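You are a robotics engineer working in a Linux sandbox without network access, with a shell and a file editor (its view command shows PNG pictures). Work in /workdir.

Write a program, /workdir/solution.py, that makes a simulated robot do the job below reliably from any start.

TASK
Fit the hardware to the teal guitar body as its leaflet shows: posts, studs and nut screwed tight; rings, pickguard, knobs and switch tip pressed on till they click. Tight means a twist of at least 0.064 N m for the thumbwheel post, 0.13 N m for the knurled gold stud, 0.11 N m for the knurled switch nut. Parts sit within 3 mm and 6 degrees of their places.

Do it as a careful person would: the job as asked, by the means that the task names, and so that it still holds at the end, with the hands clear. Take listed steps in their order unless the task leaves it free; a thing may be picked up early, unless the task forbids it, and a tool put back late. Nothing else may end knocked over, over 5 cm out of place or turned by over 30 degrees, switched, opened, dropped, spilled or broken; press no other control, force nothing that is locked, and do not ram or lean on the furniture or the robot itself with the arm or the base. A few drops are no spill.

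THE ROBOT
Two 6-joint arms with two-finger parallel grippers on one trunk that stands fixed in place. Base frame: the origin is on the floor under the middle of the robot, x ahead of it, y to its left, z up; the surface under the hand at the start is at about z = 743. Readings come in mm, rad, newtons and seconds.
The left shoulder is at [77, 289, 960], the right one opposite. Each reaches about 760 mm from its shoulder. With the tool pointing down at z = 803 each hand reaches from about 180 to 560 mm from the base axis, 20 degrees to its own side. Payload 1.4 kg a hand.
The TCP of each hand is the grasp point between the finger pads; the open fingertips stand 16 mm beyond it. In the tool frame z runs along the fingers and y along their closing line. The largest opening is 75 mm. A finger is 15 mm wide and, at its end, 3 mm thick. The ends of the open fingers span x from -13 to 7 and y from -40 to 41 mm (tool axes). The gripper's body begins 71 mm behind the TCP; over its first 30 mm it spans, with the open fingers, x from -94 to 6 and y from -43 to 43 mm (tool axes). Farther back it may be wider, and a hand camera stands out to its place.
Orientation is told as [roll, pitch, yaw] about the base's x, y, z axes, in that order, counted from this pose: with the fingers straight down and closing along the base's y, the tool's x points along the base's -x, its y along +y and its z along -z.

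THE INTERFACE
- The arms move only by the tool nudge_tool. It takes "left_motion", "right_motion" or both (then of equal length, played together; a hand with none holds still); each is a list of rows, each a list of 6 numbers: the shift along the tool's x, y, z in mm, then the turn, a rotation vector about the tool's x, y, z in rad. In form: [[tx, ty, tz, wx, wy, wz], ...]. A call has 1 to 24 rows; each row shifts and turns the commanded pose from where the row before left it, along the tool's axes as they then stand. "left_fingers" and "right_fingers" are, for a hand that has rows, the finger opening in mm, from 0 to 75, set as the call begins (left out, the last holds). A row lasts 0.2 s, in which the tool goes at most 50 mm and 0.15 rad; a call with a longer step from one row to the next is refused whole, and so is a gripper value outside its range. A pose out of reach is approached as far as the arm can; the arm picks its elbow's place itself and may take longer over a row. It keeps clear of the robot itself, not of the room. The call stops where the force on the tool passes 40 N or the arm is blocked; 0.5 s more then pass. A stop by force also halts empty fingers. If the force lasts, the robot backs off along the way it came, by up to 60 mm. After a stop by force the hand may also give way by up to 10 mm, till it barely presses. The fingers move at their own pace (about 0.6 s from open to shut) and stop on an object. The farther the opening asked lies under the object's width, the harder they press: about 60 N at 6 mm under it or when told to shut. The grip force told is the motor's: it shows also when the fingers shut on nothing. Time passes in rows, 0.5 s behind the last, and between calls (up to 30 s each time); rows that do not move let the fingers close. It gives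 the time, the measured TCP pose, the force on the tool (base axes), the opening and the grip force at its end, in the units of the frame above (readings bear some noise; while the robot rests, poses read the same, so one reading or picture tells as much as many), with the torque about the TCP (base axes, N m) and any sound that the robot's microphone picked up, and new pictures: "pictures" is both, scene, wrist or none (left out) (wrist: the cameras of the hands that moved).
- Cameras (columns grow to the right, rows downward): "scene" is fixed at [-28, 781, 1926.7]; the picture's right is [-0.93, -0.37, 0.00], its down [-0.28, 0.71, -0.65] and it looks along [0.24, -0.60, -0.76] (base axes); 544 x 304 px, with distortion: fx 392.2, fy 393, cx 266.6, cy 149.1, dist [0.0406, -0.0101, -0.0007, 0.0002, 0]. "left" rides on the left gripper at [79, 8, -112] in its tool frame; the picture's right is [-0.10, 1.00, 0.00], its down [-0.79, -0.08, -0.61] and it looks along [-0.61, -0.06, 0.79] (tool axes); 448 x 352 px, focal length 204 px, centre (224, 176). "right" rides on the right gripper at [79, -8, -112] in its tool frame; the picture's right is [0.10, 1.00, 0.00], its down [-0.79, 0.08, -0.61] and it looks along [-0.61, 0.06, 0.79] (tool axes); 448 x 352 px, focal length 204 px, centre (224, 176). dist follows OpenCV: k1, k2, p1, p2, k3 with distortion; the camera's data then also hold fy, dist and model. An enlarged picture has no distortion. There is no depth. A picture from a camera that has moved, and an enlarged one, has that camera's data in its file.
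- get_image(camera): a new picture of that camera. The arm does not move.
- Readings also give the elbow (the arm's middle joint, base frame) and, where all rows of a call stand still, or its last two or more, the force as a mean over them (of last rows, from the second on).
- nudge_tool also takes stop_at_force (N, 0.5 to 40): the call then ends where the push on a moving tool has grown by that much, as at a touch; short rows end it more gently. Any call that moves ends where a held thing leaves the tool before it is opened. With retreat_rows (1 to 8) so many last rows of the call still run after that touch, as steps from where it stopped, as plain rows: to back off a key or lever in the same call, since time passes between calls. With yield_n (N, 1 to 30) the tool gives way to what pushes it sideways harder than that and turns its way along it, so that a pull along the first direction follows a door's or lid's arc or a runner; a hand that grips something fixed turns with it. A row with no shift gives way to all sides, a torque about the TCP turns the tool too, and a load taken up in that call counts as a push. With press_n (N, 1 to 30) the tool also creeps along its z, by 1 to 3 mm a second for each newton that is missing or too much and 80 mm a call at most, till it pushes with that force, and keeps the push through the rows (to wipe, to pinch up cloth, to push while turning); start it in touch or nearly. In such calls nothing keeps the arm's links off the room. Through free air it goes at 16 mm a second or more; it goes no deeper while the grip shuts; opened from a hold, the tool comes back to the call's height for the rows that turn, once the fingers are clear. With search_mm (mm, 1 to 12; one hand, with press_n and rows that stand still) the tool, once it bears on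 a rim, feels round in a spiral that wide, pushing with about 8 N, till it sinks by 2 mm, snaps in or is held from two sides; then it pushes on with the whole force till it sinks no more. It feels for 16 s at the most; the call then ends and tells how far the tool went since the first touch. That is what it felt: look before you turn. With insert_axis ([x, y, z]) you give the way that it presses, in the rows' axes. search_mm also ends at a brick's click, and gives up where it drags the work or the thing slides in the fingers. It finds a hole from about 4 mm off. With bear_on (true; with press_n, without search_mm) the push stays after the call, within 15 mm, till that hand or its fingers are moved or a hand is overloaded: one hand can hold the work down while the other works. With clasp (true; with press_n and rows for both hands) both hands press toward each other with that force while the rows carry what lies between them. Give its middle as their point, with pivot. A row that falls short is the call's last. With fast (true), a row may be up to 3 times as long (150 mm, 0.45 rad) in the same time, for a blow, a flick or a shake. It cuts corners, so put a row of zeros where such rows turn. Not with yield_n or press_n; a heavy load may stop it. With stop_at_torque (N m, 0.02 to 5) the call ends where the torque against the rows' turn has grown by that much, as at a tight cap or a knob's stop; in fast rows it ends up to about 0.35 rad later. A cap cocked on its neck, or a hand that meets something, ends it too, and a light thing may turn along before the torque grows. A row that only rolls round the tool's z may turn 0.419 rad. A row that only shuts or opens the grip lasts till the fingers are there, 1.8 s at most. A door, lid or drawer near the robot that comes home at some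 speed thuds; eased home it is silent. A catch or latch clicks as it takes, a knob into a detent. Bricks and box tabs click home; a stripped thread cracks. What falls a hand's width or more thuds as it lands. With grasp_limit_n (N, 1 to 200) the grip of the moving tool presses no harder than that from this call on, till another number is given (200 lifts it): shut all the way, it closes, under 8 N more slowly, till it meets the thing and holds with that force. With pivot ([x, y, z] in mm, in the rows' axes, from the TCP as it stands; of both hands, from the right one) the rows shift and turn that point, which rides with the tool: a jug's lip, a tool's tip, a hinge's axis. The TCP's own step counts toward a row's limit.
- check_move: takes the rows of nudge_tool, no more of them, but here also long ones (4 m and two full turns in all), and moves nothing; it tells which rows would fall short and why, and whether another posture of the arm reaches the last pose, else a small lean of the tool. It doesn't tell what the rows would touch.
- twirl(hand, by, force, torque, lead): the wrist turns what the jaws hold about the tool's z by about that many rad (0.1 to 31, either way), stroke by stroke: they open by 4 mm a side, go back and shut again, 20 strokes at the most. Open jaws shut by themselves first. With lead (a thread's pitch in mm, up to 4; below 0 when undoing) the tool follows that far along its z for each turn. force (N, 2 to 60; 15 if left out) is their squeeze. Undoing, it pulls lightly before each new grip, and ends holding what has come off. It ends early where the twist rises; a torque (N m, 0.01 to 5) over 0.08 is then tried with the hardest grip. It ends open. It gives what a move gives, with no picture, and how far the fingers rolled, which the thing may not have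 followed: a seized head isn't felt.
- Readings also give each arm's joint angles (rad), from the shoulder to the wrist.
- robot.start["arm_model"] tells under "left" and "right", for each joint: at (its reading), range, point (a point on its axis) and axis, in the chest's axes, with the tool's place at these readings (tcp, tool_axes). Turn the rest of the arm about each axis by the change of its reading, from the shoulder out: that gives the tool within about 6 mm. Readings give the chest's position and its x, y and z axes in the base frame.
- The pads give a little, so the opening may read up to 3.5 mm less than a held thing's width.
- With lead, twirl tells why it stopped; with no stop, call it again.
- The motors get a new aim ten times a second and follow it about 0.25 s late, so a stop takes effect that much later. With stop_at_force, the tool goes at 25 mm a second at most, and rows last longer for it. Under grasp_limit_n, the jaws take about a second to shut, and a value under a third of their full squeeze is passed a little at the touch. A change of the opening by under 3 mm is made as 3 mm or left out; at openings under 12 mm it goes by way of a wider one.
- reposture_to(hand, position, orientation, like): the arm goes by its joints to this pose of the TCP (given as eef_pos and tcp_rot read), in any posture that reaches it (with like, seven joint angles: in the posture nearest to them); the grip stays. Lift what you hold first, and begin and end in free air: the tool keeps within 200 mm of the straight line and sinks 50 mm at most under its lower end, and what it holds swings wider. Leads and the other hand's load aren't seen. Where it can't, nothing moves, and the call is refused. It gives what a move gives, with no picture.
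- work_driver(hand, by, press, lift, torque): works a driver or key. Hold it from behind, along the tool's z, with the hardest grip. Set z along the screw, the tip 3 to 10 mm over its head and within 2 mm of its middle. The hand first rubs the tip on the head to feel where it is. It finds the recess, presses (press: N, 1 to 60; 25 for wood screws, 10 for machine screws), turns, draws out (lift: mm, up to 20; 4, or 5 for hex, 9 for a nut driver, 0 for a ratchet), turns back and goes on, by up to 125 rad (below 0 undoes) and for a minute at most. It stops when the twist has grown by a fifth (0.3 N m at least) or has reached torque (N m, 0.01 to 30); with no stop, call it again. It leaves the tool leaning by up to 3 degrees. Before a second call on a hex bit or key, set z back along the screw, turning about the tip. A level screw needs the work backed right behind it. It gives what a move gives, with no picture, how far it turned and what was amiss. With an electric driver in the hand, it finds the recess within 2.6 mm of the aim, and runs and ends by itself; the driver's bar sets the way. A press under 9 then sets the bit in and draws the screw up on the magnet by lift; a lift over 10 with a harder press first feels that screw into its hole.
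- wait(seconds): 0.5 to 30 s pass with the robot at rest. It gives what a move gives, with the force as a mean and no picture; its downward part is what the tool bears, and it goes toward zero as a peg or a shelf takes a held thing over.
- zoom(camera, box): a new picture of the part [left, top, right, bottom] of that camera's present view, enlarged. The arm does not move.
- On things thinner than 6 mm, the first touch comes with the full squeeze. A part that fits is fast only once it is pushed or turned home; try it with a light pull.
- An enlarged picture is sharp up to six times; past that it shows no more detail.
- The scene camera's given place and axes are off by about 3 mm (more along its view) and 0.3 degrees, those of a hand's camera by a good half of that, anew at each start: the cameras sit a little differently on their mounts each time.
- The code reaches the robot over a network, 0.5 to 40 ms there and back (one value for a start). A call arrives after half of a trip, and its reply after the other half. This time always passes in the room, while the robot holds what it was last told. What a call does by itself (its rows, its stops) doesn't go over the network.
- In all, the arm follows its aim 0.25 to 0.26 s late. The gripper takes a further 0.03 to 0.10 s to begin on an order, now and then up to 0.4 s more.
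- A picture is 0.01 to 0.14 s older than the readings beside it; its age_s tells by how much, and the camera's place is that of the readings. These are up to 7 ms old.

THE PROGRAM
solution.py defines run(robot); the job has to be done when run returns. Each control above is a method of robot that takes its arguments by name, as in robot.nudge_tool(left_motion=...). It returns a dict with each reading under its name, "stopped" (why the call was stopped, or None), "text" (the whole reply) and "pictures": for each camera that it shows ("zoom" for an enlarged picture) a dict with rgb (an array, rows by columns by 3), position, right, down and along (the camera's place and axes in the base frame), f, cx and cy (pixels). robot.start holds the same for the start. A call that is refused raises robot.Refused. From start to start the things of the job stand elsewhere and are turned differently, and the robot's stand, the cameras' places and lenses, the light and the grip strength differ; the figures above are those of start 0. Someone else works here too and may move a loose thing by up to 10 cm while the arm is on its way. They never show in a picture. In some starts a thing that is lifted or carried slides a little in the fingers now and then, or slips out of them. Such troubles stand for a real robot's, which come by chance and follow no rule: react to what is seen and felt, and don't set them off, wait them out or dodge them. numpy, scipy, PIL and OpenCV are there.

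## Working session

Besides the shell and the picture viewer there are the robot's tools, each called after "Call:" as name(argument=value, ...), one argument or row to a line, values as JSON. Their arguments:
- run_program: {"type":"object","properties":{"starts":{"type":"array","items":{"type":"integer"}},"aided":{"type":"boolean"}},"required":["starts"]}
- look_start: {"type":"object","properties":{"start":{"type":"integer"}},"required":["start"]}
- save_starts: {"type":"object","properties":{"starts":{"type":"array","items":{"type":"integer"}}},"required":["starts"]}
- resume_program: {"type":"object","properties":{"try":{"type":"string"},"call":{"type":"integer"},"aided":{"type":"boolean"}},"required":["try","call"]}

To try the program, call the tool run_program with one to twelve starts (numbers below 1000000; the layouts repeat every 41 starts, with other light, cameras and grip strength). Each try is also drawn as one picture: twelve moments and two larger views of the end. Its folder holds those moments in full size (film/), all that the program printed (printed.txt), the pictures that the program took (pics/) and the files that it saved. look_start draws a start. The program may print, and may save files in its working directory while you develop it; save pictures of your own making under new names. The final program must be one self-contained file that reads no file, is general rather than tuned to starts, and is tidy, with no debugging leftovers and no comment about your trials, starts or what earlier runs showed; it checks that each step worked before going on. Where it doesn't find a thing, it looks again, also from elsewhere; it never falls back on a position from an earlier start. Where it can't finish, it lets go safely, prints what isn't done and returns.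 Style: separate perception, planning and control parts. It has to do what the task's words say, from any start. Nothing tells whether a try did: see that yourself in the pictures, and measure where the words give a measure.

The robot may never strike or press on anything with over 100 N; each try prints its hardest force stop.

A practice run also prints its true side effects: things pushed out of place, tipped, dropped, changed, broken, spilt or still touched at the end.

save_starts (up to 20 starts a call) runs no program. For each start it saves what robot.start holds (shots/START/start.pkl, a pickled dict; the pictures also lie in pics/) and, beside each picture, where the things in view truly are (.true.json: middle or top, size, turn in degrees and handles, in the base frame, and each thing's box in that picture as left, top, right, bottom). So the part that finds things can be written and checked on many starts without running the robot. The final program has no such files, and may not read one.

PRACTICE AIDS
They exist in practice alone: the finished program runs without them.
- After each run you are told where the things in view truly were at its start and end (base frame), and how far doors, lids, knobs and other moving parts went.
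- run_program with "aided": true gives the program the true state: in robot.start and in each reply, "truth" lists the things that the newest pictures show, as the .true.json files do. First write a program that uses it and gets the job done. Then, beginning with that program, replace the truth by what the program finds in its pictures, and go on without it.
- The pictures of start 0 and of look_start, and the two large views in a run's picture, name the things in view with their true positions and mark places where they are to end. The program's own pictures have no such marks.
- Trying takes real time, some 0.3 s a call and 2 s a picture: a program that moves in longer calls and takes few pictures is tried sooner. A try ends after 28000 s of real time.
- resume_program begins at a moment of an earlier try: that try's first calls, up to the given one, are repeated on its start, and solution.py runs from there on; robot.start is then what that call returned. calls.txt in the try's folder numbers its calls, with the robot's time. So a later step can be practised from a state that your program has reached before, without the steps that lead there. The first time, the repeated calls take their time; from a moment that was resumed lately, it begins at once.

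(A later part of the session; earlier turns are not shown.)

Call:
run_program(
  starts=[40,81,122,32,73,35,38],
  aided=true,
)

```text
start 40: the program ran to its end; ended at 594 s after 378 calls; force stops 1, the hardest at 40 N; side effects: none; picture: runs/042_start40/film.png
truly, at the start (base frame, mm): cream humbucker middle [380.0, -571.0, 751.0], turned -46.0 degrees; silver humbucker middle [762.0, -498.0, 751.0], turned 20.0 degrees; black humbucker middle [411.0, -470.0, 751.0], turned -67.0 degrees; saddle bridge middle [625.0, 197.0, 746.0], turned -161.0 degrees; gold tailpiece middle [712.0, 187.0, 747.0], turned 20.0 degrees; round switch plate middle [596.0, -552.0, 749.0], turned 10.0 degrees; thumbwheel post middle [659.0, 278.0, 755.0], turned 83.0 degrees; thumbwheel post middle [380.0, 238.0, 755.0], turned -61.0 degrees; knurled gold stud middle [541.0, 297.0, 753.0], turned -22.0 degrees; knurled gold stud middle [338.0, 209.0, 753.0], turned -142.0 degrees; pickup ring middle [528.0, -414.0, 744.0], turned -94.0 degrees; pickup ring middle [537.0, -487.0, 744.0], turned -88.0 degrees; pickup ring middle [554.0, -591.0, 744.0], turned 142.0 degrees; cream pickguard middle [636.0, -465.0, 755.0], turned -90.0 degrees; amber volume knob middle [484.0, 385.0, 748.0], turned 120.0 degrees; amber volume knob middle [453.0, 186.0, 748.0], turned -93.0 degrees
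truly, at the end (base frame, mm): cream humbucker middle [380.0, -571.0, 751.0], turned -46.0 degrees; silver humbucker middle [709.0, -581.0, 751.0], turned 31.0 degrees; black humbucker middle [411.0, -470.0, 751.0], turned -67.0 degrees; saddle bridge middle [625.0, 197.0, 746.0], turned -161.0 degrees; gold tailpiece middle [712.0, 187.0, 747.0], turned 20.0 degrees; round switch plate middle [596.0, -552.0, 749.0], turned 10.0 degrees; thumbwheel post middle [659.0, 278.0, 755.0], turned 83.0 degrees; thumbwheel post middle [380.0, 238.0, 755.0], turned -61.0 degrees; knurled gold stud middle [541.0, 297.0, 753.0], turned -22.0 degrees; knurled gold stud middle [338.0, 209.0, 753.0], turned -142.0 degrees; pickup ring middle [528.0, -414.0, 744.0], turned -94.0 degrees; pickup ring middle [537.0, -487.0, 744.0], turned -88.0 degrees; pickup ring middle [554.0, -591.0, 744.0], turned 142.0 degrees; cream pickguard middle [622.0, -465.0, 755.0], turned -90.0 degrees; amber volume knob middle [484.0, 385.0, 748.0], turned 120.0 degrees; amber volume knob middle [453.0, 186.0, 748.0], turned -93.0 degrees
Trying again: the silver humbucker is not where it was.
Trying again: a pose is out of the right arm's reach.
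Trying again: the right arm: stopped in row 15 (right hand): the force on the tool passed its limit at 40 N (the readings are from after the stop); the commanded pose is now the measured one.
Trying again: the silver humbucker is not where it was.

start 81: the program ran to its end; ended at 650 s after 367 calls; force stops 2, the hardest at 40 N; side effects: none; picture: runs/042_start81/film.png
truly, at the start (base frame, mm): cream humbucker middle [380.0, -571.0, 751.0], turned -46.0 degrees; silver humbucker middle [762.0, -498.0, 751.0], turned 20.0 degrees; black humbucker middle [411.0, -470.0, 751.0], turned -67.0 degrees; saddle bridge middle [625.0, 197.0, 746.0], turned -161.0 degrees; gold tailpiece middle [712.0, 187.0, 747.0], turned 20.0 degrees; round switch plate middle [596.0, -552.0, 749.0], turned 10.0 degrees; thumbwheel post middle [659.0, 278.0, 755.0], turned 83.0 degrees; thumbwheel post middle [380.0, 238.0, 755.0], turned -61.0 degrees; knurled gold stud middle [541.0, 297.0, 753.0], turned -22.0 degrees; knurled gold stud middle [338.0, 209.0, 753.0], turned -142.0 degrees; pickup ring middle [528.0, -414.0, 744.0], turned -94.0 degrees; pickup ring middle [537.0, -487.0, 744.0], turned -88.0 degrees; pickup ring middle [554.0, -591.0, 744.0], turned 142.0 degrees; cream pickguard middle [636.0, -465.0, 755.0], turned -90.0 degrees; amber volume knob middle [484.0, 385.0, 748.0], turned 120.0 degrees; amber volume knob middle [453.0, 186.0, 748.0], turned -93.0 degrees
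truly, at the end (base frame, mm): cream humbucker middle [380.0, -571.0, 751.0], turned -46.0 degrees; silver humbucker middle [763.0, -499.0, 751.0], turned 19.0 degrees; black humbucker middle [411.0, -470.0, 751.0], turned -67.0 degrees; saddle bridge middle [625.0, 197.0, 746.0], turned -161.0 degrees; gold tailpiece middle [712.0, 187.0, 747.0], turned 20.0 degrees; round switch plate middle [596.0, -552.0, 749.0], turned 10.0 degrees; thumbwheel post middle [659.0, 278.0, 755.0], turned 83.0 degrees; thumbwheel post middle [380.0, 238.0, 755.0], turned -61.0 degrees; knurled gold stud middle [541.0, 297.0, 753.0], turned -22.0 degrees; knurled gold stud middle [338.0, 209.0, 753.0], turned -142.0 degrees; pickup ring middle [528.0, -414.0, 744.0], turned -94.0 degrees; pickup ring middle [537.0, -487.0, 744.0], turned -88.0 degrees; pickup ring middle [554.0, -591.0, 744.0], turned 142.0 degrees; cream pickguard middle [631.0, -464.0, 755.0], turned -94.0 degrees; amber volume knob middle [484.0, 385.0, 748.0], turned 120.0 degrees; amber volume knob middle [453.0, 186.0, 748.0], turned -93.0 degrees
Trying again: the right arm: stopped in row 7 (right hand): the force on the tool passed its limit at 40 N (the readings are from after the stop); the commanded pose is now the measured one.
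Trying again: the right arm: stopped in row 16 (right hand): the force on the tool passed its limit at 40 N (the readings are from after the stop); the commanded pose is now the measured one.

start 122: the program ran to its end; ended at 525 s after 318 calls; force stops 23, the hardest at 52 N; side effects: green bench is still touched; picture: runs/042_start122/film.png
truly, at the start (base frame, mm): cream humbucker middle [380.0, -571.0, 751.0], turned -46.0 degrees; silver humbucker middle [762.0, -498.0, 751.0], turned 20.0 degrees; black humbucker middle [411.0, -470.0, 751.0], turned -67.0 degrees; saddle bridge middle [625.0, 197.0, 746.0], turned -161.0 degrees; gold tailpiece middle [712.0, 187.0, 747.0], turned 20.0 degrees; round switch plate middle [596.0, -552.0, 749.0], turned 10.0 degrees; thumbwheel post middle [659.0, 278.0, 755.0], turned 83.0 degrees; thumbwheel post middle [380.0, 238.0, 755.0], turned -61.0 degrees; knurled gold stud middle [541.0, 297.0, 753.0], turned -22.0 degrees; knurled gold stud middle [338.0, 209.0, 753.0], turned -142.0 degrees; pickup ring middle [528.0, -414.0, 744.0], turned -94.0 degrees; pickup ring middle [537.0, -487.0, 744.0], turned -88.0 degrees; pickup ring middle [554.0, -591.0, 744.0], turned 142.0 degrees; cream pickguard middle [636.0, -465.0, 755.0], turned -90.0 degrees; amber volume knob middle [484.0, 385.0, 748.0], turned 120.0 degrees; amber volume knob middle [453.0, 186.0, 748.0], turned -93.0 degrees
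truly, at the end (base frame, mm): cream humbucker middle [380.0, -571.0, 751.0], turned -46.0 degrees; silver humbucker middle [770.0, -499.0, 751.0], turned 12.0 degrees; black humbucker middle [411.0, -470.0, 751.0], turned -67.0 degrees; saddle bridge middle [625.0, 197.0, 746.0], turned -161.0 degrees; gold tailpiece middle [712.0, 187.0, 747.0], turned 20.0 degrees; round switch plate middle [596.0, -552.0, 749.0], turned 10.0 degrees; thumbwheel post middle [659.0, 278.0, 755.0], turned 83.0 degrees; thumbwheel post middle [380.0, 238.0, 755.0], turned -61.0 degrees; knurled gold stud middle [541.0, 297.0, 753.0], turned -22.0 degrees; knurled gold stud middle [338.0, 209.0, 753.0], turned -142.0 degrees; pickup ring middle [528.0, -414.0, 744.0], turned -94.0 degrees; pickup ring middle [554.0, -591.0, 744.0], turned 142.0 degrees; cream pickguard middle [616.0, -462.0, 755.0], turned -90.0 degrees; amber volume knob middle [484.0, 385.0, 748.0], turned 120.0 degrees; amber volume knob middle [453.0, 186.0, 748.0], turned -93.0 degrees; black tone knob middle [377.0, 119.0, 748.0], turned -163.0 degrees
Trying again: the right arm: stopped in row 23 (right hand): the arm was blocked (hand on something outside); the commanded pose is now the measured one.
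Trying again: the right arm: stopped in row 19 (right hand): the force on the tool passed its limit at 50 N (the readings are from after the stop); the commanded pose is now the measured one.
Trying again: the right arm: stopped in row 2 (right hand): the force on the tool passed its limit at 51 N (the readings are from after the stop); the commanded pose is now the measured one.
Trying again: the right arm: stopped in row 22 (right hand): the arm was blocked (hand on something outside); the commanded pose is now the measured one.
Trying again: the right arm: stopped in row 22 (right hand): the arm was blocked (hand on something outside); the commanded pose is now the measured one.
Trying again: the right arm: stopped in row 18 (right hand): the force on the tool passed its limit at 52 N (the readings are from after the stop); the commanded pose is now the measured one.
Trying again: the right arm: stopped in row 3 (right hand): the force on the tool passed its limit at 41 N (the readings are from after the stop); the commanded pose is now the measured one.
Trying again: the right arm: stopped in row 3 (right hand): the force on the tool passed its limit at 44 N (the readings are from after the stop); the commanded pose is now the measured one.
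Trying again: the right arm: stopped in row 3 (right hand): the force on the tool passed its limit at 43 N (the readings are from after the stop); the commanded pose is now the measured one.
Trying again: the right arm: stopped in row 3 (right hand): the force on the tool passed its limit at 46 N (the readings are from after the stop); the commanded pose is now the measured one.

start 32: the program ran to its end; ended at 737 s after 557 calls; force stops 0; side effects: eg post is still touched; picture: runs/042_start32/film.png
truly, at the start (base frame, mm): cream humbucker middle [338.0, -670.0, 751.0], turned -60.0 degrees; silver humbucker middle [307.0, -515.0, 751.0], turned 146.0 degrees; black humbucker middle [328.0, -594.0, 751.0], turned -82.0 degrees; saddle bridge middle [344.0, 62.0, 746.0], turned 63.0 degrees; gold tailpiece middle [686.0, 64.0, 747.0], turned -118.0 degrees; round switch plate middle [499.0, -536.0, 741.0], turned -167.0 degrees; thumbwheel post middle [694.0, -7.0, 755.0], turned -99.0 degrees; thumbwheel post middle [306.0, 244.0, 755.0], turned -73.0 degrees; knurled gold stud middle [393.0, 138.0, 753.0], turned 83.0 degrees; knurled gold stud middle [454.0, 54.0, 753.0], turned 97.0 degrees; pickup ring middle [691.0, -548.0, 744.0], turned -93.0 degrees; pickup ring middle [426.0, -555.0, 744.0], turned 32.0 degrees; pickup ring middle [445.0, -661.0, 744.0], turned -77.0 degrees; cream pickguard middle [591.0, -583.0, 755.0], turned -87.0 degrees; amber volume knob middle [317.0, 179.0, 748.0], turned -107.0 degrees; amber volume knob middle [570.0, 115.0, 748.0], turned 83.0 degrees
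truly, at the end (base frame, mm): cream humbucker middle [338.0, -670.0, 751.0], turned -60.0 degrees; silver humbucker middle [307.0, -515.0, 751.0], turned 146.0 degrees; black humbucker middle [328.0, -594.0, 751.0], turned -82.0 degrees; saddle bridge middle [344.0, 62.0, 746.0], turned 63.0 degrees; gold tailpiece middle [686.0, 64.0, 747.0], turned -118.0 degrees; round switch plate middle [499.0, -536.0, 741.0], turned -167.0 degrees; thumbwheel post middle [507.0, -174.0, 791.0], turned 29.0 degrees; thumbwheel post middle [432.0, -173.0, 803.0], turned -120.0 degrees; knurled gold stud middle [393.0, 138.0, 753.0], turned 83.0 degrees; knurled gold stud middle [454.0, 54.0, 753.0], turned 97.0 degrees; pickup ring middle [691.0, -548.0, 744.0], turned -93.0 degrees; pickup ring middle [426.0, -555.0, 744.0], turned 32.0 degrees; pickup ring middle [445.0, -661.0, 744.0], turned -77.0 degrees; cream pickguard middle [591.0, -583.0, 755.0], turned -87.0 degrees; amber volume knob middle [317.0, 179.0, 748.0], turned -107.0 degrees; amber volume knob middle [570.0, 115.0, 748.0], turned 83.0 degrees
Trying again: the thumbwheel post does not get to its place.

start 73: the program ran to its end; ended at 759 s after 579 calls; force stops 0; side effects: eg post is still touched; picture: runs/042_start73/film.png
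truly, at the start (base frame, mm): cream humbucker middle [338.0, -671.0, 751.0], turned -60.0 degrees; silver humbucker middle [307.0, -515.0, 751.0], turned 146.0 degrees; black humbucker middle [328.0, -594.0, 751.0], turned -82.0 degrees; saddle bridge middle [344.0, 62.0, 746.0], turned 63.0 degrees; gold tailpiece middle [686.0, 64.0, 747.0], turned -118.0 degrees; round switch plate middle [499.0, -536.0, 741.0], turned -167.0 degrees; thumbwheel post middle [306.0, 244.0, 755.0], turned -73.0 degrees; knurled gold stud middle [393.0, 137.0, 753.0], turned 83.0 degrees; knurled gold stud middle [454.0, 54.0, 753.0], turned 97.0 degrees; pickup ring middle [691.0, -548.0, 744.0], turned -93.0 degrees; pickup ring middle [426.0, -556.0, 744.0], turned 32.0 degrees; pickup ring middle [444.0, -661.0, 744.0], turned -77.0 degrees; cream pickguard middle [591.0, -583.0, 755.0], turned -87.0 degrees; amber volume knob middle [317.0, 179.0, 748.0], turned -107.0 degrees; amber volume knob middle [570.0, 114.0, 748.0], turned 83.0 degrees; black tone knob middle [388.0, 247.0, 748.0], turned 86.0 degrees
truly, at the end (base frame, mm): cream humbucker middle [338.0, -671.0, 751.0], turned -60.0 degrees; silver humbucker middle [307.0, -515.0, 751.0], turned 146.0 degrees; black humbucker middle [328.0, -594.0, 751.0], turned -82.0 degrees; saddle bridge middle [344.0, 62.0, 746.0], turned 63.0 degrees; gold tailpiece middle [686.0, 64.0, 747.0], turned -118.0 degrees; round switch plate middle [499.0, -536.0, 741.0], turned -167.0 degrees; thumbwheel post middle [507.0, -174.0, 791.0], turned 1.0 degrees; thumbwheel post middle [433.0, -174.0, 792.0], turned -70.0 degrees; knurled gold stud middle [393.0, 137.0, 753.0], turned 83.0 degrees; knurled gold stud middle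 [454.0, 54.0, 753.0], turned 97.0 degrees; pickup ring middle [691.0, -548.0, 744.0], turned -93.0 degrees; pickup ring middle [426.0, -556.0, 744.0], turned 32.0 degrees; pickup ring middle [444.0, -661.0, 744.0], turned -77.0 degrees; cream pickguard middle [591.0, -583.0, 755.0], turned -87.0 degrees; amber volume knob middle [317.0, 179.0, 748.0], turned -107.0 degrees; amber volume knob middle [570.0, 114.0, 748.0], turned 83.0 degrees
Trying again: the thumbwheel post does not get to its place.

start 35: the program ran to its end; ended at 504 s after 379 calls; force stops 0; side effects: none; picture: runs/042_start35/film.png
truly, at the start (base frame, mm): cream humbucker middle [315.0, -648.0, 751.0], turned -121.0 degrees; silver humbucker middle [367.0, -470.0, 751.0], turned 166.0 degrees; black humbucker middle [361.0, -563.0, 751.0], turned 98.0 degrees; saddle bridge middle [743.0, 73.0, 746.0], turned 9.0 degrees; gold tailpiece middle [571.0, 181.0, 747.0], turned -27.0 degrees; round switch plate middle [463.0, -548.0, 741.0], turned -82.0 degrees; thumbwheel post middle [600.0, 327.0, 755.0], turned 161.0 degrees; knurled gold stud middle [345.0, 130.0, 753.0], turned 17.0 degrees; knurled gold stud middle [374.0, 224.0, 753.0], turned -18.0 degrees; pickup ring middle [502.0, -644.0, 744.0], turned 177.0 degrees; pickup ring middle [714.0, -536.0, 744.0], turned -113.0 degrees; pickup ring middle [671.0, -646.0, 744.0], turned 41.0 degrees; cream pickguard middle [586.0, -515.0, 755.0], turned -90.0 degrees; amber volume knob middle [322.0, 221.0, 748.0], turned -59.0 degrees; amber volume knob middle [375.0, 270.0, 748.0], turned 9.0 degrees; black tone knob middle [330.0, 59.0, 748.0], turned 1.0 degrees
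truly, at the end (base frame, mm): cream humbucker middle [315.0, -648.0, 751.0], turned -121.0 degrees; silver humbucker middle [367.0, -470.0, 751.0], turned 166.0 degrees; black humbucker middle [361.0, -563.0, 751.0], turned 98.0 degrees; saddle bridge middle [692.0, 66.0, 746.0], turned 27.0 degrees; gold tailpiece middle [571.0, 181.0, 747.0], turned -27.0 degrees; round switch plate middle [463.0, -548.0, 741.0], turned -82.0 degrees; thumbwheel post middle [662.0, 88.0, 748.0], turned 61.0 degrees; thumbwheel post middle [600.0, 327.0, 755.0], turned 161.0 degrees; knurled gold stud middle [345.0, 130.0, 753.0], turned 17.0 degrees; knurled gold stud middle [374.0, 224.0, 753.0], turned -18.0 degrees; pickup ring middle [502.0, -644.0, 744.0], turned 177.0 degrees; pickup ring middle [714.0, -536.0, 744.0], turned -113.0 degrees; pickup ring middle [671.0, -646.0, 744.0], turned 41.0 degrees; cream pickguard middle [586.0, -515.0, 755.0], turned -90.0 degrees; amber volume knob middle [322.0, 221.0, 748.0], turned -59.0 degrees; amber volume knob middle [375.0, 270.0, 748.0], turned 9.0 degrees

start 38: the program ran to its end; ended at 247 s after 207 calls; force stops 0; side effects: none; picture: runs/042_start38/film.png
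truly, at the start (base frame, mm): cream humbucker middle [310.0, -499.0, 751.0], turned 151.0 degrees; silver humbucker middle [273.0, -327.0, 751.0], turned -76.0 degrees; black humbucker middle [312.0, -412.0, 751.0], turned -86.0 degrees; saddle bridge middle [532.0, 284.0, 746.0], turned 1.0 degrees; gold tailpiece middle [573.0, 258.0, 747.0], turned 5.0 degrees; round switch plate middle [418.0, -480.0, 747.0], turned -136.0 degrees; thumbwheel post middle [302.0, 221.0, 755.0], turned 43.0 degrees; knurled gold stud middle [376.0, 392.0, 753.0], turned -26.0 degrees; knurled gold stud middle [370.0, 450.0, 753.0], turned 143.0 degrees; pickup ring middle [417.0, -331.0, 744.0], turned -97.0 degrees; pickup ring middle [427.0, -425.0, 744.0], turned -157.0 degrees; pickup ring middle [749.0, -326.0, 744.0], turned 24.0 degrees; cream pickguard middle [536.0, -365.0, 755.0], turned -90.0 degrees; amber volume knob middle [347.0, 302.0, 748.0], turned -59.0 degrees; amber volume knob middle [297.0, 448.0, 748.0], turned 128.0 degrees; black tone knob middle [271.0, 275.0, 748.0], turned -29.0 degrees
truly, at the end (base frame, mm): cream humbucker middle [310.0, -499.0, 751.0], turned 151.0 degrees; silver humbucker middle [273.0, -327.0, 751.0], turned -76.0 degrees; black humbucker middle [312.0, -412.0, 751.0], turned -86.0 degrees; saddle bridge middle [532.0, 284.0, 746.0], turned 1.0 degrees; gold tailpiece middle [573.0, 258.0, 747.0], turned 5.0 degrees; round switch plate middle [326.0, -170.0, 786.0], turned 66.0 degrees; thumbwheel post middle [603.0, 350.0, 755.0], turned 142.0 degrees; thumbwheel post middle [302.0, 221.0, 755.0], turned 43.0 degrees; knurled gold stud middle [376.0, 392.0, 753.0], turned -26.0 degrees; knurled gold stud middle [370.0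, 450.0, 753.0], turned 143.0 degrees; pickup ring middle [417.0, -331.0, 744.0], turned -97.0 degrees; pickup ring middle [423.0, -424.0, 744.0], turned -157.0 degrees; pickup ring middle [749.0, -326.0, 744.0], turned 24.0 degrees; cream pickguard middle [536.0, -365.0, 755.0], turned -90.0 degrees; amber volume knob middle [347.0, 302.0, 748.0], turned -59.0 degrees; amber volume knob middle [297.0, 448.0, 748.0], turned 128.0 degrees
Trying again: the switch plate cannot be put there as it is held.
```

```bash
cd /workdir; wc -l src/*; ls; ls dev | head -c 2500
```

```text
    22 src/00_head.py
   253 src/10_geometry.py
    67 src/15_kinematics.py
   249 src/20_models.py
   259 src/30_fitting.py
    84 src/35_colours.py
   193 src/37_parts.py
   269 src/40_bench.py
    93 src/45_closeup.py
   455 src/50_planning.py
   235 src/60_arm.py
   158 src/70_survey.py
   364 src/80_skills.py
   240 src/90_job.py
  2941 total
dev
mont.py
pics
runs
shots
solution.py
src
src_bak1
src_bak_ctx10
src_bak_ctx11
src_bak_ctx12
src_bak_ctx5
src_bak_ctx6
src_bak_ctx7
src_bak_ctx8
src_bak_ctx9
start0
v
C7.pkl
D10.pkl
D9.pkl
Fa.pkl
Fb.pkl
G7.pkl
G8.pkl
__pycache__
a0.py
b.sh
ba.py
base.py
build.py
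c.py
calib.py
d1.py
d10.py
d100.py
d101.py
d102.py
d103.py
d104.py
d105.py
d106.py
d107.py
d108.py
d109.py
d11.py
d110.py
d111.py
d112.py
d113.py
d114.py
d115.py
d116.py
d117.py
d118.py
d119.py
d12.py
d120.py
d121.py
d122.py
d123.py
d124.py
d125.py
d126.py
d127.py
d128.py
d129.py
d13.py
d130.py
d131.py
d132.py
d133.py
d134.py
d135.py
d136.py
d137.py
d138.py
d139.py
d14.py
d15.py
d16.py
d17.py
d18.py
d19.py
d2.py
d20.py
d21.py
d22.py
d23.py
d24.py
d25.py
d26.py
d27.py
d28.py
d29.py
d3.py
d30.py
d31.py
d4.py
d40.py
d41.py
d42.py
d43.py
d44.py
d45.py
d46.py
d47.py
d48.py
d49.py
d5.py
d50.py
d51.py
d52.py
d53.py
d54.py
d6.py
d60.py
d61.py
d62.py
d63.py
d7.py
d71.py
d72.py
d73.py
d8.py
d80.py
d81.py
d82.py
d83.py
d9.py
d90.py
d91.py
d92.py
d93.py
d94.py
d95.py
dims.py
e.py
e1.py
e2.py
e3.py
e4.py
e70.py
e71.py
e72.py
e73.py
e74.py
e80.py
e90.py
e91.py
e92.py
e93.py
e94.py
e95.py
e96.py
e97.py
e98.py
ed.py
feet.py
finals.py
full.txt
head.txt
lib.py
m.sh
n.sh
p.sh
pick.py
plot.py
raw.py
selfcol.pkl
show.py
slides.py
spy.py
stats.py
steps.py
tr.py
```

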